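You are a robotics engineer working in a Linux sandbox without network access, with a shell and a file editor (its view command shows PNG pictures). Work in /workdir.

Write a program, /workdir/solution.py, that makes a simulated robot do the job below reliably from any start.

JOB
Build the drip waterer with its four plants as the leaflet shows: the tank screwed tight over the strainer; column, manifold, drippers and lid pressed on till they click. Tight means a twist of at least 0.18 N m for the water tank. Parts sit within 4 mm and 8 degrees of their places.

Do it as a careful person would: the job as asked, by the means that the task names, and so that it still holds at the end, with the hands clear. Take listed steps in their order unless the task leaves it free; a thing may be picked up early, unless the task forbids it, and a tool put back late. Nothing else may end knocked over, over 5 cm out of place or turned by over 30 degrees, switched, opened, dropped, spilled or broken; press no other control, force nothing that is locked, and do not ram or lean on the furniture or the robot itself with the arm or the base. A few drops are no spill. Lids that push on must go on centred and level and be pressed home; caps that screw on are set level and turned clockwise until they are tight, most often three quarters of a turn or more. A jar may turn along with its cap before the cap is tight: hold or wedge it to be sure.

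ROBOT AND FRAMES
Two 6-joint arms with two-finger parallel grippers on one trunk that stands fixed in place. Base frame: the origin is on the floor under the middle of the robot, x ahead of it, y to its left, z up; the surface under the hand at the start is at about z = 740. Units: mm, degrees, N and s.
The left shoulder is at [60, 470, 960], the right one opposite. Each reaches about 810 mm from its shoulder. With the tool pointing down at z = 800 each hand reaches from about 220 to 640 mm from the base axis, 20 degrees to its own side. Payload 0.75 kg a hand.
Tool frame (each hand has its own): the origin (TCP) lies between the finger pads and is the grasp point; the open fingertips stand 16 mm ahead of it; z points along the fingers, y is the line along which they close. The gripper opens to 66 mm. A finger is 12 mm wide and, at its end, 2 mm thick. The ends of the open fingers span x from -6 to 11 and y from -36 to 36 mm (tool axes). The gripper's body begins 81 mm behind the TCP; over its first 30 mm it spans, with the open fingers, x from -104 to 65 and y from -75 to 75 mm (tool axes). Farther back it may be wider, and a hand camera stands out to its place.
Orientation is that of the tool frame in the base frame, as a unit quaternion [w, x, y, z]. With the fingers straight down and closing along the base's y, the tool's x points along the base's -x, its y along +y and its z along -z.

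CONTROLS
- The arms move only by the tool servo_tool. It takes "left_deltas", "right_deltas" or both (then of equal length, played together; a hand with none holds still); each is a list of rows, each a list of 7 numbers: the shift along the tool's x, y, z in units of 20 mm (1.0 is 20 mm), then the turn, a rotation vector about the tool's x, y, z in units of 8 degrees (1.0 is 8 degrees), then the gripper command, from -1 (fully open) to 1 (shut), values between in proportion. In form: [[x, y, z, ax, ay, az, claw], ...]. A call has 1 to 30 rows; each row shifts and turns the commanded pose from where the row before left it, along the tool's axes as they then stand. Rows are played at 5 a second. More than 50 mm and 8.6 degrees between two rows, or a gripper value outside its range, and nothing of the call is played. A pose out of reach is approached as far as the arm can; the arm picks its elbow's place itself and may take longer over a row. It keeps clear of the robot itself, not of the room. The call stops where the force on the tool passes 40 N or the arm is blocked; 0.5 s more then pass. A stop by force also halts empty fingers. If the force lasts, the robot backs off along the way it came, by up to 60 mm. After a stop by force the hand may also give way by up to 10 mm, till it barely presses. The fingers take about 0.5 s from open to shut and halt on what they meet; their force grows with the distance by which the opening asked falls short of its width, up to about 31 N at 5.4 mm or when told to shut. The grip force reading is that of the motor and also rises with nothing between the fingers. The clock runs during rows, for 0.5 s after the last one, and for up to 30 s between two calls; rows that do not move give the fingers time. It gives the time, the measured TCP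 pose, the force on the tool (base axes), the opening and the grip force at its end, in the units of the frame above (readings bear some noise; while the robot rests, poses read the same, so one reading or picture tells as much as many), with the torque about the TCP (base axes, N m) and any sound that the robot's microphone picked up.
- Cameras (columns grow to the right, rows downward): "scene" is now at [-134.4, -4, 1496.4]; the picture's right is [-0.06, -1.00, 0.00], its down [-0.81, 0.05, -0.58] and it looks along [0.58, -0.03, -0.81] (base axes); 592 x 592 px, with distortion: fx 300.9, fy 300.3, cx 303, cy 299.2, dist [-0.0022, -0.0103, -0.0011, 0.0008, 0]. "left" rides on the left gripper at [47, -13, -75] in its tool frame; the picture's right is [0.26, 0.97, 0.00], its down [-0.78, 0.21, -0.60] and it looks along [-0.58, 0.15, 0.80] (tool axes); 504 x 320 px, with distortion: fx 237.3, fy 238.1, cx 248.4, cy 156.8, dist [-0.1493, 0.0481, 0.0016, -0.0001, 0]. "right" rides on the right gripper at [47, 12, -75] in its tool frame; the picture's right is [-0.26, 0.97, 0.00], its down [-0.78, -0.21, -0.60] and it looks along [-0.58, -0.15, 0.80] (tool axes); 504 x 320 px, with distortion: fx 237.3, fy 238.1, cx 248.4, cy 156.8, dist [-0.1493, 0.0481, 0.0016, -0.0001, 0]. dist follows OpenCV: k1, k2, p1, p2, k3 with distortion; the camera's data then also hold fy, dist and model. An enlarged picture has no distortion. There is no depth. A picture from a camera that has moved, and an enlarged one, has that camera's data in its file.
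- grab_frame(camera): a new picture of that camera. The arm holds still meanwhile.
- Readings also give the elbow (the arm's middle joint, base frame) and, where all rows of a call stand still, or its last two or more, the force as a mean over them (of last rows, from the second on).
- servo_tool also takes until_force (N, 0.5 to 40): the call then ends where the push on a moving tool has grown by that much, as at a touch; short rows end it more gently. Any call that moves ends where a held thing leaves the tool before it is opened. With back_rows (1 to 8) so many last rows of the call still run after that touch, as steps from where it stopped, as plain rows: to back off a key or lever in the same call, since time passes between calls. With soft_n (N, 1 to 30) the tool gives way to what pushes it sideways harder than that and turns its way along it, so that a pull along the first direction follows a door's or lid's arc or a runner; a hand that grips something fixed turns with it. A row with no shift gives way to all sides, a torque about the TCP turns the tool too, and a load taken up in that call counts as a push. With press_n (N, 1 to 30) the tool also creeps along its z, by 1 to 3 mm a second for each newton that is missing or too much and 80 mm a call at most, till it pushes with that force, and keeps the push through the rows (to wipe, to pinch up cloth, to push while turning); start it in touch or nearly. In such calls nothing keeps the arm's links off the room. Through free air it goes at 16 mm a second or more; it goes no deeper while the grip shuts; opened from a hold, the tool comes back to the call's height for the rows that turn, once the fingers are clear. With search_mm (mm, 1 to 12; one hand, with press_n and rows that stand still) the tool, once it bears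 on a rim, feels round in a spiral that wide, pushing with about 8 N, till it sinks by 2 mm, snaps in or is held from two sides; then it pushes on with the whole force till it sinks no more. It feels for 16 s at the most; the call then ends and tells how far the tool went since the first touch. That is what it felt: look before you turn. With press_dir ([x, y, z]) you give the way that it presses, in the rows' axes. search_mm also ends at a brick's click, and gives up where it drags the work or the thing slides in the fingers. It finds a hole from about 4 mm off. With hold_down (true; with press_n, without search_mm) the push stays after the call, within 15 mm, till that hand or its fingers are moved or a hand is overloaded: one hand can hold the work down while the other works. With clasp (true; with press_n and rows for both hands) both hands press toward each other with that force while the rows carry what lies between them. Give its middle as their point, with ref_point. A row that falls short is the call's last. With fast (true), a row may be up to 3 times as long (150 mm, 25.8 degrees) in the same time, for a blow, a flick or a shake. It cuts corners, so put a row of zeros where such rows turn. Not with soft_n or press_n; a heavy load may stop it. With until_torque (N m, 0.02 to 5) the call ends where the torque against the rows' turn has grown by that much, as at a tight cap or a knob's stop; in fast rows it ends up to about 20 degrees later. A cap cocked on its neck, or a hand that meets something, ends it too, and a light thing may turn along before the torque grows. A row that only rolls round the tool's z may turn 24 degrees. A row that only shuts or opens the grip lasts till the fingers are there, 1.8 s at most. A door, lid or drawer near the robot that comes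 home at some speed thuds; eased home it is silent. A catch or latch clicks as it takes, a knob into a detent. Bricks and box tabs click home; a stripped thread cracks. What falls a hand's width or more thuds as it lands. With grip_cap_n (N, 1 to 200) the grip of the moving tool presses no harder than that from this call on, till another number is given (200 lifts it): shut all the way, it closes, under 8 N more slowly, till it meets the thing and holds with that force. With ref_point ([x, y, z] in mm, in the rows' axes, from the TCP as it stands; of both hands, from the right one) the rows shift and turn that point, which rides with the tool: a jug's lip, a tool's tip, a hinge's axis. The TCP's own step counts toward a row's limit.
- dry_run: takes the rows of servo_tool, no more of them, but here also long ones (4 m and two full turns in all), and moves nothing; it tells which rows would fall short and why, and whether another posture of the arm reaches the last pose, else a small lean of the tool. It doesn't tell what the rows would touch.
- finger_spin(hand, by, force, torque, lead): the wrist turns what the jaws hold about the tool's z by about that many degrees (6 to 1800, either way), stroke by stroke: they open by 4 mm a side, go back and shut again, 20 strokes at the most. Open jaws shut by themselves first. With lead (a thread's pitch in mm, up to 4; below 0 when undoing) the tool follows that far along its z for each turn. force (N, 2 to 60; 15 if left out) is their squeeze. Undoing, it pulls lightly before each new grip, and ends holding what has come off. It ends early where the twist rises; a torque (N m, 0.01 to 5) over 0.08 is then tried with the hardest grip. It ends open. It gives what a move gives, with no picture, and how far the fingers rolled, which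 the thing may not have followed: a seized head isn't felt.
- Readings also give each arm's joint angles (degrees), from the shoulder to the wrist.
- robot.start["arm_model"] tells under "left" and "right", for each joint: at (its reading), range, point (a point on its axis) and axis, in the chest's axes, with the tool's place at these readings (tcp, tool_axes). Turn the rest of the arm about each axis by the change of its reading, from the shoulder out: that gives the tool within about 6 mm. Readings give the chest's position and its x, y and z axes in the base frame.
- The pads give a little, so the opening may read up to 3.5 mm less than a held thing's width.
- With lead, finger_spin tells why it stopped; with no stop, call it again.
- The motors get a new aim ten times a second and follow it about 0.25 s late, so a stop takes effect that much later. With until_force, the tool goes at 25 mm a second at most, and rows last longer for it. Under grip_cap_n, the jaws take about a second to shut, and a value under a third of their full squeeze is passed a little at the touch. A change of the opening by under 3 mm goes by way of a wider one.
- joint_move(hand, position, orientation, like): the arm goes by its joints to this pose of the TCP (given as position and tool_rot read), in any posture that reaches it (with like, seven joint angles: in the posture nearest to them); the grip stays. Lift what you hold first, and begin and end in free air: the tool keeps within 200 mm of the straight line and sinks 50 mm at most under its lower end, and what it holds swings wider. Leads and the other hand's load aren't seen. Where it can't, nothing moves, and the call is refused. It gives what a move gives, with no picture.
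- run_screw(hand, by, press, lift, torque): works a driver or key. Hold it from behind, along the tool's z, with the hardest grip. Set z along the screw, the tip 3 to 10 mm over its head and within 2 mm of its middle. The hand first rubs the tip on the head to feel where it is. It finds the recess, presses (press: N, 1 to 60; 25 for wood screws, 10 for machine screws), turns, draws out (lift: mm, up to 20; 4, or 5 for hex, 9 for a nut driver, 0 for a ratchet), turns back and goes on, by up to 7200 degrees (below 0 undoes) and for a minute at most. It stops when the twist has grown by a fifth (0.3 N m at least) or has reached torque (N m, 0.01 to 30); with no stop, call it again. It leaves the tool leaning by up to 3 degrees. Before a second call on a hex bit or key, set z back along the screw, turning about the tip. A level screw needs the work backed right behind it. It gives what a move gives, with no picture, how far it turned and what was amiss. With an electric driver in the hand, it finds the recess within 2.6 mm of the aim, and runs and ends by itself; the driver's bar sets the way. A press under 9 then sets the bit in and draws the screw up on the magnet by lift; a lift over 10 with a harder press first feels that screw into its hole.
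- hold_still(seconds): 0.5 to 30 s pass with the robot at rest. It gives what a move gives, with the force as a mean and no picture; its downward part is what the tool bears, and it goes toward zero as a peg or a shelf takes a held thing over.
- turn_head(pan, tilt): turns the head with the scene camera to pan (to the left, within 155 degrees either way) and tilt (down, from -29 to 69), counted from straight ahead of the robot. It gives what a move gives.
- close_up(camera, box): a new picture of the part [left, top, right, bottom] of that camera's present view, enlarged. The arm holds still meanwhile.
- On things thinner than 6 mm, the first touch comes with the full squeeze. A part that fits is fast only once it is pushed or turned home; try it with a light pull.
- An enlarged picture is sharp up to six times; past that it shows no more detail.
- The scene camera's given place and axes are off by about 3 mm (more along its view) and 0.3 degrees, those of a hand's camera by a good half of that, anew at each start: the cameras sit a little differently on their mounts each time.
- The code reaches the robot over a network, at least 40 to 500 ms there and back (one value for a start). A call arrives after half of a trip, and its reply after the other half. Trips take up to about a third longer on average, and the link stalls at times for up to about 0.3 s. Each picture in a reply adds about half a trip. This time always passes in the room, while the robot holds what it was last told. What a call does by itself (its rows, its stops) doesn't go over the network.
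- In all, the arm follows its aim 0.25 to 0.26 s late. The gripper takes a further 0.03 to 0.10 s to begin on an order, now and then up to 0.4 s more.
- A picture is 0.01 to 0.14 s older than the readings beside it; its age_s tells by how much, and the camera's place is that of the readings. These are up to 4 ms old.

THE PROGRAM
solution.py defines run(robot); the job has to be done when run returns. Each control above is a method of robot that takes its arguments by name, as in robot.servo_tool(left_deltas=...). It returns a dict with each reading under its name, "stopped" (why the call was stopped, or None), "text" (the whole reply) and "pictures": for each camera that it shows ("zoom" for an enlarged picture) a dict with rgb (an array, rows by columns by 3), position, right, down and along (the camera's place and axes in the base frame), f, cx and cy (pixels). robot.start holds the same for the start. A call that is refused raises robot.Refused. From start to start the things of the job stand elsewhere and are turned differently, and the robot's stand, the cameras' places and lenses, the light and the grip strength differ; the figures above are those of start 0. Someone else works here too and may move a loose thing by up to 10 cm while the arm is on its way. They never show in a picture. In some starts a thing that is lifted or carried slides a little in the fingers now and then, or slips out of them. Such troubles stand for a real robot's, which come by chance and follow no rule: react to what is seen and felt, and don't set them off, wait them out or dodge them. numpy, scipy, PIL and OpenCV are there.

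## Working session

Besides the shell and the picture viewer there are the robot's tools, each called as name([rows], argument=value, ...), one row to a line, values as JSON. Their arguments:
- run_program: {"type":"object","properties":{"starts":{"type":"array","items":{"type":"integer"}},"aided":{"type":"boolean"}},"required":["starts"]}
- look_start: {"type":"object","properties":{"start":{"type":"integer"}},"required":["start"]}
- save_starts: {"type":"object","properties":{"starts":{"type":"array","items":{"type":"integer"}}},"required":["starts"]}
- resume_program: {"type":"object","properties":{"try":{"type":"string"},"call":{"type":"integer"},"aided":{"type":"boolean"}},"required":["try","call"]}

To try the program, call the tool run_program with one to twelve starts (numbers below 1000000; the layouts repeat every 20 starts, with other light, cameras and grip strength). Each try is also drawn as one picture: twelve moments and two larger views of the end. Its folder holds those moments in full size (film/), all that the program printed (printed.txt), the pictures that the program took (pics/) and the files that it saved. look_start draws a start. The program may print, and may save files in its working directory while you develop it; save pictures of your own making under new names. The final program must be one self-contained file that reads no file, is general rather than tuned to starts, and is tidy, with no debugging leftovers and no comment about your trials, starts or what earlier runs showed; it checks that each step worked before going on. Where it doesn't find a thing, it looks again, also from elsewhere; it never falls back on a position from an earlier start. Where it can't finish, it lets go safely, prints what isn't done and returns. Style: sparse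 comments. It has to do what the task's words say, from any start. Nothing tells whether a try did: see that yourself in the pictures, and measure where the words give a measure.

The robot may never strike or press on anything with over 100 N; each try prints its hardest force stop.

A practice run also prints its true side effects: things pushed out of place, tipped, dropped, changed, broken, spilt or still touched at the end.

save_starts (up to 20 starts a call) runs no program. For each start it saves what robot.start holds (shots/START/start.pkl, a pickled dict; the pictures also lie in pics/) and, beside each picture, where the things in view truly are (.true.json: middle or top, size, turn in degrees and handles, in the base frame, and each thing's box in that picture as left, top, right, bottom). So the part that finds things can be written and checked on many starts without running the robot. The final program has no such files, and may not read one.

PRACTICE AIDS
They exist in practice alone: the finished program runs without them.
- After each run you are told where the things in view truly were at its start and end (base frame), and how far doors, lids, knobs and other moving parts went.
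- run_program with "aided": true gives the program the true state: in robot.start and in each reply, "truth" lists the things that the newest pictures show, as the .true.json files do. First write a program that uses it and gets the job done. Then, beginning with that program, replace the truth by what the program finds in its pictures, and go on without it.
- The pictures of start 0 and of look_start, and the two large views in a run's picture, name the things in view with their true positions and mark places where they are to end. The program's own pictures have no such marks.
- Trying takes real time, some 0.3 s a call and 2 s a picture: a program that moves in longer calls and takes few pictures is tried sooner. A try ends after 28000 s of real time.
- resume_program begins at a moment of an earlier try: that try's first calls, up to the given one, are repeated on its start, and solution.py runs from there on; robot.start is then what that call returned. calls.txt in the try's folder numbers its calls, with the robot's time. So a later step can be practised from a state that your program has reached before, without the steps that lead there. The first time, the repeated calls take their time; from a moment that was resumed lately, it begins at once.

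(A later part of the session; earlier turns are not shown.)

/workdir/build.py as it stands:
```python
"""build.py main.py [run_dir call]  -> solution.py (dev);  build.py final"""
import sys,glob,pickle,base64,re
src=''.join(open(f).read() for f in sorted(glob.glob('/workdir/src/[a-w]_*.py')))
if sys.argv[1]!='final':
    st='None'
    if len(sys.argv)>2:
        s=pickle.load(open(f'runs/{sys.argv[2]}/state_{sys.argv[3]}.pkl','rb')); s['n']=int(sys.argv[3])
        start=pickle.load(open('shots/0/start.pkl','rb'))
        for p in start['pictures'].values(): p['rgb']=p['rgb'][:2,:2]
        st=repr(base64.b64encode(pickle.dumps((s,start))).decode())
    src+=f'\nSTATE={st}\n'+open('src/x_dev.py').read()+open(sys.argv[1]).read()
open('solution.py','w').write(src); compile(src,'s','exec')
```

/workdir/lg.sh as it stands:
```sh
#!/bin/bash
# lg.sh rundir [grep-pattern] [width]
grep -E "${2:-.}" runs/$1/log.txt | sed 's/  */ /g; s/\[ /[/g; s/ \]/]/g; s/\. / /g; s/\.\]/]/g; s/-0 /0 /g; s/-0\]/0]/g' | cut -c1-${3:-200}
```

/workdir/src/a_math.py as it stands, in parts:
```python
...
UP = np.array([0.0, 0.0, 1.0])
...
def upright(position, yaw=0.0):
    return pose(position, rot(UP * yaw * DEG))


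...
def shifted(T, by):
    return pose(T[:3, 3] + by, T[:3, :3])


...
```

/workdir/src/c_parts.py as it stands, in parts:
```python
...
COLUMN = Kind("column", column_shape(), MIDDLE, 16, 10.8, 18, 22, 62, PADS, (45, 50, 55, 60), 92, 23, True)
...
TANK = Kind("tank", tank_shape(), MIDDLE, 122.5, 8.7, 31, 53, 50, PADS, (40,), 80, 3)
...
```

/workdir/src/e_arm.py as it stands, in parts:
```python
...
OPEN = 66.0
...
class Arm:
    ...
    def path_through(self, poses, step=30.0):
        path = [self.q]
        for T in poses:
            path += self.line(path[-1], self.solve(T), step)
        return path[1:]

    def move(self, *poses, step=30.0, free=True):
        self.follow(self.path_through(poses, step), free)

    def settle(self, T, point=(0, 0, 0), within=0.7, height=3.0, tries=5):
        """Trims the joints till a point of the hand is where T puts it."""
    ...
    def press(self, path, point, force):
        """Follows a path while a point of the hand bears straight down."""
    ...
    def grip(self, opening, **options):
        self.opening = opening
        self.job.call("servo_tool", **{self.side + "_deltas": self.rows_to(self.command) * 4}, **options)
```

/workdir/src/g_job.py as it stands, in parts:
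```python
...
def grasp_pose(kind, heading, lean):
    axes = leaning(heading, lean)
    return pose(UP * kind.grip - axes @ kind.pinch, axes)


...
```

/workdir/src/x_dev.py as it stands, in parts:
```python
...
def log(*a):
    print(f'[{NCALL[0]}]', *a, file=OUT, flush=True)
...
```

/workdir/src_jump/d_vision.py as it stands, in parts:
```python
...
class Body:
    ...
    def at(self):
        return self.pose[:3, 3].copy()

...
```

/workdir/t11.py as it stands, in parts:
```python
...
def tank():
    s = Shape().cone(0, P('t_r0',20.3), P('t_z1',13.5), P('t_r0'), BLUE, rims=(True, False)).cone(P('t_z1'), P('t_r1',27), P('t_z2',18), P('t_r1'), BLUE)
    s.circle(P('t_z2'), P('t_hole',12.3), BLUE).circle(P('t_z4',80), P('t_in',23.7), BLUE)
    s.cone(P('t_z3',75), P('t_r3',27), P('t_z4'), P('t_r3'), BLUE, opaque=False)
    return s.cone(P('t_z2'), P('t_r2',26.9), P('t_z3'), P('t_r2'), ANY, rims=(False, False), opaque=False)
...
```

```bash
cd /workdir && for s in 2 3 5; do echo == $s; ./lg.sh 019_start$s 'PLAN tank' 170; ./lg.sh 019_start$s 'INSPECT tank' 80 | wc -l; ./lg.sh 019_start$s 'press|snap|INSPECT lid' 70 | tail -9; done; ./lg.sh 019_start3 'INSPECT tank' 80 | tr '\n' ';' | sed 's/INSPECT tank//g; s/inhand//g'; ls runs/019_start3/state*
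cat > m6.py <<'E'
def main(job):
    arm = job.arms[1]; tank = [p for p in job.parts if p.kind is TANK][0]
    T = upright(tank.at) @ grasp_pose(TANK, 45, 40)
    arm.move(shifted(T, UP * 55), T, step=10); arm.settle(T); arm.grip(0)
    for f in (2, 5, 8, 11, 14, 17, 20, 0, -2, -4, -6, -8, 0):
        arm.press([arm.q], TANK.pinch, f)
    arm.grip(OPEN)
E
python build.py m6.py 019_start3 613
```

```text
== 2
[448] PLAN tank right ['[615 -263 802] head 50 lean 40 str 485 cost 0.2', '[525 -17 916] head 90 lean 40 str 578 cost 3.0'] 0.3s wall 1089
17
[621] press 0.0 z 955.4 err [-0.1 -0.5 0.7] [0.2 -0.1 -0.2] F [2 1 6] 
[622] press 0.0 z 955.2 err [-0.7 0.1 0.8] [0.4 0 0] F [-12 -12 -1] 0.
[623] press 2.5 z 954.1 err [0 -0.3 -0.1] [0.1 -0.2 -0.1] F [-8 -9 4] 
[624] press 2.5 z 954.1 err [0.1 -0.1 1.1] [0.2 0 0] F [-11 -10 4] 0.0
[625] press 5.0 z 954.0 err [0.8 0.5 0.9] [0.2 0 0] F [-6 -7 7] 0.06 g
[626] press 7.5 z 954.1 err [-0.6 -0.5 1.1] [0.2 -0.2 0] F [11 12 6] -
[627] !! servo_tool 1079.2 ['heard: snap']
[627] press 10.0 z 952.8 err [0.6 0.4 -0.3] [0.1 -0.2 -0.3] F [-9 -9 1
[633] INSPECT lid [-0.1 0.3 -0.5][0.1 0.2 0] inhand t 1084.4
== 3
[440] PLAN tank right ['[628 -244 802] head 0 lean 40 str 494 cost 0.2', '[526 -14 916] head 90 lean 40 str 579 cost 3.2'] 0.3s wall 1265
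17
[643] press 0 z 956.4 err [0.5 -0.8 -0.5] [-0.3 0 -0.1] F [-4 -4 4] -0
[644] press 0 z 956.2 err [0.8 -0.2 0.8] [0.1 -0.1 -0.3] F [3 2 6] -0.
[645] press 2.5 z 955.1 err [-0.4 0.7 0] [0.1 -0.1 0.3] F [5 7 7] -0.0
[646] press 2.5 z 955.1 err [0.4 0 0.9] [0.2 -0.1 -0.2] F [-1 -1 8] -0
[647] press 5.0 z 954.9 err [0.1 0.2 0.8] [0.3 0.1 0] F [-2 0 10] -0.0
[648] press 7.5 z 954.8 err [0.3 0 1] [0 -0.2 -0.2] F [0 -2 13] -0.01 
[649] !! servo_tool 1361.2 ['heard: snap']
[649] press 10.0 z 952.9 err [1.1 -0.3 -0.9] [0.1 -0.2 0.1] F [7 10 17
[655] INSPECT lid [0.3 -0.1 -0.6][0 -0.1 0] inhand t 1367.3
== 5
[416] PLAN tank right ['[606 -227 802] head 0 lean 40 str 483 cost 0.2', '[522 -10 916] head 90 lean 40 str 580 cost 3.3'] 0.4s wall 1123
17
[574] press 0 z 955.4 err [0.2 0 0.7] [0.1 -0.1 -0.1] F [3 5 7] -0.08 
[575] press 0.0 z 955.4 err [0.3 -0.2 1] [0 0.1 -0.2] F [-14 -15 -2] 0
[576] press 2.5 z 954.0 err [0.4 0 -0.3] [0.2 -0.1 -0.2] F [6 4 8] -0.
[577] press 2.5 z 954.0 err [0.8 0.4 1] [0.3 -0.1 -0.2] F [-13 -15 2] 
[578] press 5.0 z 953.8 err [0.6 0.3 0.8] [0.2 -0.1 -0.2] F [6 8 3] 0.
[579] press 7.5 z 953.7 err [0.2 0 0.9] [0.3 0.1 0] F [14 15 10] -0.05
[580] !! servo_tool 1138.4 ['heard: snap']
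[580] press 10.0 z 952.7 err [-0.1 0.1 0] [0.1 0 0] F [-4 -3 13] -0.03
[586] INSPECT lid [-0.4 0.1 -0.5][0 -0.1 0] inhand t 1144.3
[453]  [-1.1 -1.7 51.8][0.4 0.1 0.3]  [0.6 -0.4 0.1][0 0.1 0.3;[459]  [-0.3 -0.7 32][-0.6 -0.4 0.2]  [0.6 -0.4 0][0 0 0.2] t ;[476]  [-0.6 0.4 9.5][-0.3 0.4 -89.9]  t 969.7;[487]  [-0.7 0.5 8.8][0.1 0.5 0]  t 998.5;[494]  [-0.6 0.4 8][0 0.5 0]  t 1018.3;[502]  [-0.4 0.4 7.2][0.1 0.3 0]  t 1038.2;[514]  [-0.4 0.3 6.4][0 0.3 0]  t 1067.6;[526]  [-0.5 0.4 5.6][0.1 0.4 0]  t 1094.5;[538]  [-0.7 0.5 5][0.1 0.5 0]  t 1121.5;[550]  [-0.2 0.2 3.9][0 0.4 0]  t 1149.5;[559]  [-0.6 0.4 3.4][0.1 0.5 0]  t 1173.5;[567]  [-0.6 0.4 2.7][0.1 0.5 0]  t 1193.5;[575]  [0.3 -0.1 1.6][-0.1 -0.2 0]  t 1213.4;[582]  [0.6 -0.3 0.7][-0.2 -0.3 0]  t 1231.5;[595]  [0 -0.1 0.5][-0.1 0.2 0]  t 1258.3;[608]  [0 -0.2 0.5][-0.2 0.5 0]  t 1280.2;[612]  [0.5 0.1 0.7][-0.1 0.3 0]  t 1285.6;runs/019_start3/state_109.pkl
runs/019_start3/state_141.pkl
runs/019_start3/state_172.pkl
runs/019_start3/state_210.pkl
runs/019_start3/state_247.pkl
runs/019_start3/state_287.pkl
runs/019_start3/state_329.pkl
runs/019_start3/state_35.pkl
runs/019_start3/state_369.pkl
runs/019_start3/state_405.pkl
runs/019_start3/state_440.pkl
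runs/019_start3/state_613.pkl
runs/019_start3/state_76.pkl
```

resume_program(try="019_start3", call=613)

```text
start 3: the program ran to its end; ended at 1320 s after 18 calls; force stops 0; side effects: none; picture: runs/020_start3/film.png
truly, at the start (base frame, mm): potted jade plant middle [461.0, 346.0, 783.0], turned -87.0 degrees; potted jade plant middle [465.0, 266.0, 783.0], turned -87.0 degrees; potted jade plant middle [561.0, 351.0, 783.0], turned -87.0 degrees; potted jade plant middle [565.0, 271.0, 783.0], turned -87.0 degrees; yellow strainer middle [426.0, -454.0, 778.0], turned -87.0 degrees; square column middle [519.0, 194.0, 797.0], turned -87.0 degrees; cross manifold middle [578.0, -388.0, 768.0], turned -87.0 degrees; red dripper middle [417.0, -255.0, 772.0], turned -87.0 degrees; red dripper middle [420.0, -305.0, 772.0], turned -87.0 degrees; red dripper middle [422.0, -354.0, 772.0], turned -87.0 degrees; red dripper middle [424.0, -404.0, 772.0], turned -87.0 degrees; water tank middle [627.0, -245.0, 789.0], turned -87.0 degrees; tank lid middle [507.0, -251.0, 763.0], turned -87.0 degrees; waterer parts board middle [532.0, -350.0, 758.0], turned -87.0 degrees; waterer base middle [525.0, -15.0, 757.0], turned -90.0 degrees; waterer pot board middle [515.0, 269.0, 754.0], turned -87.0 degrees
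truly, at the end (base frame, mm): potted jade plant middle [524.0, -84.0, 786.0], turned -28.0 degrees; potted jade plant middle [595.0, -15.0, 786.0], turned -78.0 degrees; potted jade plant middle [456.0, -15.0, 786.0], turned -57.0 degrees; potted jade plant middle [526.0, 53.0, 786.0], turned -172.0 degrees; yellow strainer middle [525.0, -15.0, 877.0], turned -101.0 degrees; square column middle [525.0, -15.0, 803.0], turned -179.0 degrees; cross manifold middle [525.0, -15.0, 856.0], turned 0.0 degrees; red dripper middle [455.0, -15.0, 859.0], turned -137.0 degrees; red dripper middle [525.0, -85.0, 859.0], turned -108.0 degrees; red dripper middle [525.0, 55.0, 859.0], turned -97.0 degrees; red dripper middle [595.0, -15.0, 858.0], turned -146.0 degrees; water tank middle [525.0, -15.0, 904.0], turned -39.0 degrees; tank lid middle [507.0, -250.0, 763.0], turned -88.0 degrees; waterer base middle [525.0, -15.0, 757.0], turned -90.0 degrees; waterer leaflet middle [803.0, 97.0, 873.0], turned -76.0 degrees; waterer pot board middle [515.0, 269.0, 754.0], turned -87.0 degrees
```

```bash
cd /workdir; ./lg.sh 020_start3 . 150
```

```text
[614] mv r 15 [526.3 -14.3 917.2] err [0.2 -0.7 1.1][0.3 -0.1 0] q [47 40 67 -6 33 -2] F [1 1 1] gap 66.0
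[615] mv r 1 [525.1 -13.4 916.4] err [-1 0.3 -0.9][-0.1 0.2 -0.2] q [47 40 67 -6 34 -1] F [-2 -2 0] gap 66.0
[616] mv r 1 [525.6 -13.8 916.5] err [-0.4 -0.2 0.1][0.1 0.1 0] q [47 40 67 -6 34 -1] F [-8 -8 -2] gap 66.0
[618] press 2 z 912.8 err [-0.1 0 -0.1] [0 0 0] F [0 -1 1] 0.05 gap 52.6
[619] press 5 z 912.7 err [-0.1 -0.1 -0.1] [0 0 0] F [5 4 5] -0.02 gap 52.6
[620] press 8 z 911.8 err [-0.2 -0.3 -0.9] [0.1 0.1 0.1] F [5 5 9] -0.07 gap 52.6
[621] press 11 z 911.8 err [0 -0.1 0] [0 0 0] F [0 -1 9] -0.06 gap 52.6
[622] press 14 z 911.7 err [-0.1 0 0] [0 0 0.1] F [12 12 18] -0.05 gap 52.6
[623] press 17 z 911.8 err [0.1 -0.2 0] [0.2 0 0.2] F [13 13 20] -0.08 gap 52.6
[624] press 20 z 911.8 err [-0.2 0.1 0] [-0.1 -0.1 0.1] F [3 1 20] -0.1 gap 52.6
[625] press 0 z 911.7 err [0.2 -0.1 0] [0 -0.1 0] F [10 8 1] -0.04 gap 52.6
[626] press -2 z 911.8 err [0.1 0 0.1] [0.1 0 -0.1] F [12 12 0] -0.01 gap 52.6
[627] press -4 z 911.9 err [0 0.1 0] [0.1 0 0] F [5 7 -4] 0.05 gap 52.6
[628] press -6 z 912.9 err [0 0.3 1.1] [0.1 -0.1 0] F [2 3 -6] -0.02 gap 52.6
[629] press -8 z 913.7 err [0.6 0.3 0.8] [0.1 -0.2 0] F [8 8 -8] -0.04 gap 52.6
[630] press 0 z 914.2 err [0.2 -0.1 0.5] [0.1 0.1 -0.2] F [-2 -3 -4] -0.05 gap 52.6
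[631] END wall 1397 cpu 2
```

```bash
cd /workdir
for s in 2 5 6; do ./lg.sh 019_start$s '(INSPECT|ALIGN|LOWER) (column|manifold)' 80; done
cat > m6.py <<'E'
def main(job):
    arm = job.arms[1]; tank = [p for p in job.parts if p.kind is TANK][0]
    T = upright(tank.at) @ grasp_pose(TANK, 45, 40)
    arm.move(shifted(T, UP * 55), T, step=10); arm.settle(T); arm.grip(0)
    T = arm.hand.pose
    for rise in (2.5, 6):
        f = 2
        for k in range(10):
            z = arm.hand.at[2] - T[2, 3]
            if z > rise: break
            arm.press(arm.path_through([shifted(T, UP * (z + 2))]), TANK.pinch, -f)
            if arm.hand.at[2] - T[2, 3] - z < .7: f += 2
        log('up', arm.hand.at[2] - T[2, 3]); job.heard = ''
        for f in (0, 0, 2, 5, 8, 11, 14, 17):
            arm.press(arm.path_through([shifted(T, UP * max(arm.hand.at[2] - T[2, 3] - 3, -1))]), TANK.pinch, f)
            if 'snap' in job.heard: break
        if 'snap' in job.heard: break
    for f in (0, -4, -6, -8, -10, 0): arm.press([arm.q], TANK.pinch, f)
    arm.grip(OPEN)
E
python build.py m6.py 019_start3 613
```

```text
[49] INSPECT column [-2 3.4 31.9][0.7 -0.3 -1.7] inhand [1.4 0.6 0.9][0.9 0.3 0.
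[56] INSPECT column [-0.3 1.2 21.3][0.5 -0.3 -0.6] inhand [1.7 0.4 0.5][1.2 0.8 
[60] ALIGN column [0 -0.6 22.1][0.1 -0.1 -0.1] inhand [1.7 0.4 0.5][1.2 0.8 0.6]
[69] LOWER column [0.1 -0.3 0.4][-0.1 -0.1 0] inhand [1.7 0.4 0.5][1.2 0.8 0.6] 
[74] INSPECT column [0.5 0.2 0.2][0 -0.5 0.2] inhand t 133.9
[245] INSPECT manifold [-1 -1.6 26.4][-0.6 0.6 0.4] inhand [1.3 -0.2 -0.4][0.1 0
[251] INSPECT manifold [-0.4 0 14.6][-0.1 -0.5 0.6] inhand [1.5 -0.1 -0.8][0.1 0
[251] ALIGN manifold [-0.4 0 14.6][-0.1 -0.5 0.6] inhand [1.5 -0.1 -0.8][0.1 0 0
[260] LOWER manifold [-0.5 0.1 -0.7][0 0 0.2] inhand [1.5 -0.1 -0.8][0.1 0 0] t 
[265] INSPECT manifold [-0.3 0.2 -0.4][-0.2 0.1 -0.7] inhand t 435.4
[50] INSPECT column [-1.3 2 34.7][0.1 0.7 0.2] inhand [-0.6 -0.5 -0.6][0.7 -0.3 
[53] INSPECT column [-0.1 0 22.4][0 0 -0.2] inhand [-0.6 -0.5 -0.7][0.7 -0.2 -0.
[53] ALIGN column [-0.1 0 22.4][0 0 -0.2] inhand [-0.6 -0.5 -0.7][0.7 -0.2 -0.6]
[61] LOWER column [0 0.8 0.5][0.6 0.1 -0.1] inhand [-0.6 -0.5 -0.7][0.7 -0.2 -0.
[66] INSPECT column [0.6 0.4 0.2][0.2 -0.5 -0.2] inhand t 135.3
[207] INSPECT manifold [0.4 -1.5 26.6][-0.2 0.1 0.1] inhand [0.5 -0.4 -0.2][0.2 
[214] INSPECT manifold [-1.1 -1.1 14.5][0 -0.4 -0.3] inhand [0.5 -0.4 -0.1][0.2 
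[217] INSPECT manifold [-0.4 0.5 16.2][0 0 -0.1] inhand [0.5 -0.4 -0.1][0.2 0.1 
[217] ALIGN manifold [-0.4 0.5 16.2][0 0 -0.1] inhand [0.5 -0.4 -0.1][0.2 0.1 0]
[225] LOWER manifold [-0.2 0.1 -0.9][-0.2 0 0.3] inhand [0.5 -0.4 -0.1][0.2 0.1 
[230] INSPECT manifold [0 0.2 -0.5][0 -0.1 0.4] inhand t 431.9
[52] INSPECT column [-2.7 2.2 29.4][0.7 0.3 -1.6] inhand [-1.1 0.2 0.1][1.7 -0.1
[60] INSPECT column [1.6 -0.4 24.2][0.1 -0.2 0.1] inhand [-1.1 0.2 0][1.5 0.1 0.
[64] INSPECT column [-0.5 -0.3 19.4][0.3 0 -0.5] inhand [-1 0.2 -0.1][1.8 0.1 0.
[64] ALIGN column [-0.5 -0.3 19.4][0.3 0 -0.5] inhand [-1 0.2 -0.1][1.8 0.1 0.9]
[72] LOWER column [-0.2 0.2 0][0.1 -0.2 -0.3] inhand [-1 0.2 -0.1][1.8 0.1 0.9] 
[77] INSPECT column [0.4 0.2 0.2][0.1 -0.4 0] inhand t 137.8
[244] INSPECT manifold [-1.2 -1.2 28.5][0.1 0 0.1] inhand [0.1 -0.3 -0.2][0.4 0 
[247] INSPECT manifold [0 -0.2 16.9][0.1 0 0.2] inhand [0.1 -0.3 -0.3][0.4 0 0.1
[247] ALIGN manifold [0 -0.2 16.9][0.1 0 0.2] inhand [0.1 -0.3 -0.3][0.4 0 0.1] 
[255] LOWER manifold [0.3 0.3 -0.4][0.1 -0.4 0.2] inhand [0.1 -0.3 -0.3][0.4 0 0
[260] INSPECT manifold [-0.3 0.1 -0.4][-0.1 0 -1.5] inhand t 430.1
```

resume_program(try="019_start3", call=613)

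```text
start 3: the program ran to its end; ended at 1337 s after 31 calls; force stops 0; side effects: none; picture: runs/021_start3/film.png
truly, at the start (base frame, mm): potted jade plant middle [461.0, 346.0, 783.0], turned -87.0 degrees; potted jade plant middle [465.0, 266.0, 783.0], turned -87.0 degrees; potted jade plant middle [561.0, 351.0, 783.0], turned -87.0 degrees; potted jade plant middle [565.0, 271.0, 783.0], turned -87.0 degrees; yellow strainer middle [426.0, -454.0, 778.0], turned -87.0 degrees; square column middle [519.0, 194.0, 797.0], turned -87.0 degrees; cross manifold middle [578.0, -388.0, 768.0], turned -87.0 degrees; red dripper middle [417.0, -255.0, 772.0], turned -87.0 degrees; red dripper middle [420.0, -305.0, 772.0], turned -87.0 degrees; red dripper middle [422.0, -354.0, 772.0], turned -87.0 degrees; red dripper middle [424.0, -404.0, 772.0], turned -87.0 degrees; water tank middle [627.0, -245.0, 789.0], turned -87.0 degrees; tank lid middle [507.0, -251.0, 763.0], turned -87.0 degrees; waterer parts board middle [532.0, -350.0, 758.0], turned -87.0 degrees; waterer base middle [525.0, -15.0, 757.0], turned -90.0 degrees; waterer pot board middle [515.0, 269.0, 754.0], turned -87.0 degrees
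truly, at the end (base frame, mm): potted jade plant middle [524.0, -84.0, 786.0], turned -28.0 degrees; potted jade plant middle [595.0, -15.0, 786.0], turned -78.0 degrees; potted jade plant middle [456.0, -15.0, 786.0], turned -57.0 degrees; potted jade plant middle [526.0, 53.0, 786.0], turned -172.0 degrees; yellow strainer middle [525.0, -14.0, 876.0], turned -105.0 degrees; square column middle [525.0, -15.0, 803.0], turned -180.0 degrees; cross manifold middle [525.0, -15.0, 856.0], turned -1.0 degrees; red dripper middle [455.0, -13.0, 859.0], turned -138.0 degrees; red dripper middle [524.0, -84.0, 859.0], turned -109.0 degrees; red dripper middle [526.0, 55.0, 858.0], turned -98.0 degrees; red dripper middle [595.0, -16.0, 858.0], turned -147.0 degrees; water tank middle [525.0, -14.0, 904.0], turned -40.0 degrees; tank lid middle [507.0, -250.0, 763.0], turned -88.0 degrees; waterer base middle [525.0, -15.0, 757.0], turned -90.0 degrees; waterer leaflet middle [803.0, 97.0, 873.0], turned -76.0 degrees; waterer pot board middle [515.0, 269.0, 754.0], turned -87.0 degrees
```

```bash
cd /workdir; ./lg.sh 021_start3 . 100
```

```text
[614] mv r 15 [525.9 -13.5 917.7] err [-0.2 0.1 1.6][0.1 -0.1 0.2] q [47 40 66 -6 34 -2] F [-6 -7 -1
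[616] press -2 z 914.3 err [0.2 -0.2 -1.8] [0 0 -0.1] F [10 9 -9] 0.03 gap 52.6
[617] press -4 z 918.0 err [0.1 0.4 1.8] [0.2 -0.3 0.5] F [2 3 -11] 0.03 gap 52.6
[617] up 3.9282159294990606
[618] press 0 z 915.6 err [-0.1 0.1 0.5] [0 -0.1 -0.4] F [2 0 3] -0.02 gap 52.6
[619] press 0 z 913.8 err [0.5 0.6 0.7] [0.4 -0.3 0.1] F [5 7 7] -0.04 gap 52.6
[620] press 2 z 913.2 err [0.1 -0.1 0.1] [0.1 -0.1 0.2] F [-12 -13 2] 0.0 gap 52.6
[621] press 5 z 913.1 err [0.1 0.3 0] [0 0 -0.2] F [-12 -15 6] 0.01 gap 52.6
[622] press 8 z 913.0 err [-0.3 -0.6 -0.1] [0.1 0 0] F [15 16 5] -0.04 gap 52.6
[623] press 11 z 913.0 err [-0.6 -0.4 -0.1] [0 -0.1 0] F [-8 -9 14] -0.1 gap 52.6
[624] press 14 z 913.0 err [-0.5 -0.1 -0.1] [0 0 0.1] F [-5 -7 18] 0.01 gap 52.6
[625] press 17 z 913.0 err [0 -0.2 -0.1] [0.1 0 -0.2] F [-7 -8 20] -0.02 gap 52.6
[626] press -2 z 914.7 err [-0.3 -0.3 -0.3] [-0.3 0.1 0.5] F [-5 -6 -11] 0.0 gap 52.6
[627] press -2 z 916.0 err [0.4 0.6 -0.7] [0.1 -0.2 -0.3] F [21 20 -3] -0.08 gap 52.6
[628] press -2 z 916.5 err [0 0.2 -1.5] [-0.1 -0.2 0.1] F [4 4 -10] 0.0 gap 52.6
[629] press -4 z 920.6 err [0.5 0 2.1] [0.3 -0.1 -0.2] F [13 14 -6] -0.02 gap 52.6
[629] up 6.4848452943138
[630] press 0 z 916.8 err [0 -0.2 -0.8] [-0.2 0 0.1] F [-10 -13 0] 0.0 gap 52.6
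[631] press 0 z 916.4 err [0.6 1 2.6] [0.2 -0.2 0.1] F [4 4 7] -0.12 gap 52.6
[632] press 2 z 914.0 err [1.1 0.3 0.6] [0.5 -0.1 -0.4] F [6 6 8] -0.08 gap 52.6
[633] press 5 z 913.0 err [0 0.9 -0.1] [0 -0.3 -0.1] F [-5 -7 5] -0.06 gap 52.6
[634] press 8 z 913.0 err [0.1 0 -0.1] [0.1 0 0] F [8 9 3] -0.05 gap 52.6
[635] press 11 z 913.0 err [0 -0.3 -0.1] [0 0.1 0] F [13 12 13] -0.11 gap 52.6
[636] press 14 z 913.0 err [0.1 0 -0.1] [0.2 -0.1 -0.1] F [5 4 19] -0.1 gap 52.6
[637] press 17 z 913.0 err [0.1 0.1 -0.1] [0.2 -0.2 -0.1] F [5 5 24] -0.14 gap 52.6
[638] press 0 z 912.9 err [0.1 -0.3 0] [0.1 -0.1 -0.2] F [9 9 1] -0.02 gap 52.6
[639] press -4 z 912.7 err [0.5 0.4 -0.2] [0.3 -0.2 -0.3] F [13 13 -3] -0.1 gap 52.6
[640] press -6 z 913.2 err [0.6 0.4 0.5] [0.3 -0.2 -0.2] F [16 18 -2] -0.1 gap 52.6
[641] press -8 z 914.1 err [0.5 0.1 0.9] [0.2 -0.2 -0.2] F [10 10 -7] -0.02 gap 52.6
[642] press -10 z 915.0 err [0.4 0.3 0.9] [0.2 -0.1 -0.2] F [4 4 -10] -0.06 gap 52.6
[643] press 0 z 915.3 err [0.4 0.1 0.3] [0.2 -0.1 -0.2] F [8 8 -1] -0.03 gap 52.4
[644] END wall 81 cpu 1
```

```bash
cd /workdir && ls && wc -l src/*.py && cat build.py m2.py lg.sh
```

```text
build.py
cal.pkl
dims.py
kin.py
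lg.sh
lib.py
m1.py
m2.py
m3.py
m4.py
m5.py
m6.py
mont.py
pics
pshapes.py
runs
shots
solution.py
src
src_jump
start0
t1.py
t10.py
t11.py
t2.py
t3.py
t4.py
t5.py
t6.py
t7.py
t8.py
t9.py
v
  103 src/a_math.py
  119 src/b_shapes.py
  118 src/c_parts.py
  278 src/d_vision.py
  285 src/e_arm.py
  145 src/f_world.py
  238 src/g_job.py
   99 src/x_dev.py
   49 src/x_head.py
 1434 total
"""build.py main.py [run_dir call]  -> solution.py (dev);  build.py final"""
import sys,glob,pickle,base64,re
src=''.join(open(f).read() for f in sorted(glob.glob('/workdir/src/[a-w]_*.py')))
if sys.argv[1]!='final':
    st='None'
    if len(sys.argv)>2:
        s=pickle.load(open(f'runs/{sys.argv[2]}/state_{sys.argv[3]}.pkl','rb')); s['n']=int(sys.argv[3])
        start=pickle.load(open('shots/0/start.pkl','rb'))
        for p in start['pictures'].values(): p['rgb']=p['rgb'][:2,:2]
        st=repr(base64.b64encode(pickle.dumps((s,start))).decode())
    src+=f'\nSTATE={st}\n'+open('src/x_dev.py').read()+open(sys.argv[1]).read()
open('solution.py','w').write(src); compile(src,'s','exec')
def truths(job):
    log('TRUTH', [(t['name'].split()[-1], t['centre']) for t in job.robot.truth or []])
def main(job):
    global KEEP
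    KEEP = True
    if not STATE: job.prepare()
    for kind in KINDS:
      sh = job.arms[kind not in (POT, COLUMN)].shoulder
      for place in sorted(kind.places, key=lambda p: -norm(apply(job.base.pose, [*p, 0]) - sh)):
        if any(p.kind is kind and p.place == place for p in job.parts): continue
        job.call('hold_still', seconds=.5); checkpoint(job, kind.name)
        part = min([p for p in job.parts if p.kind is kind and p.place is None], key=lambda p: norm(p.at - sh))
        try: job.install(part, place)
        except Trouble as e:
            log('TROUBLE', e, [a.gap for a in job.arms]); print('TROUBLE', e)
            job.call('hold_still', seconds=.5); checkpoint(job, 'trouble')
            if 'not where' not in str(e):
                job.fit(job.overview() + [job.view(a.camera) for a in job.arms], {job.base: spread(1, 1, 0, 0, 0, 1)}); truths(job); return
            for a in job.arms: job.park(a)
            rest = [p for p in job.parts if p.kind is kind and p.place is None]
            Ts = [T for T in job.detect(job.overview(), kind.shape, kind.stored, 4, kind.square) if norm(T[:2,3] - job.base.at[:2]) > 110]
            log([T[:3,3] for T in Ts]); truths(job)
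            for p, T in zip(rest, Ts): p.local = T
            job.install(part, place)
    for a in job.arms: job.park(a)
    print('done')
#!/bin/bash
# lg.sh rundir [grep-pattern] [width]
grep -E "${2:-.}" runs/$1/log.txt | sed 's/  */ /g; s/\[ /[/g; s/ \]/]/g; s/\. / /g; s/\.\]/]/g; s/-0 /0 /g; s/-0\]/0]/g' | cut -c1-${3:-200}
```

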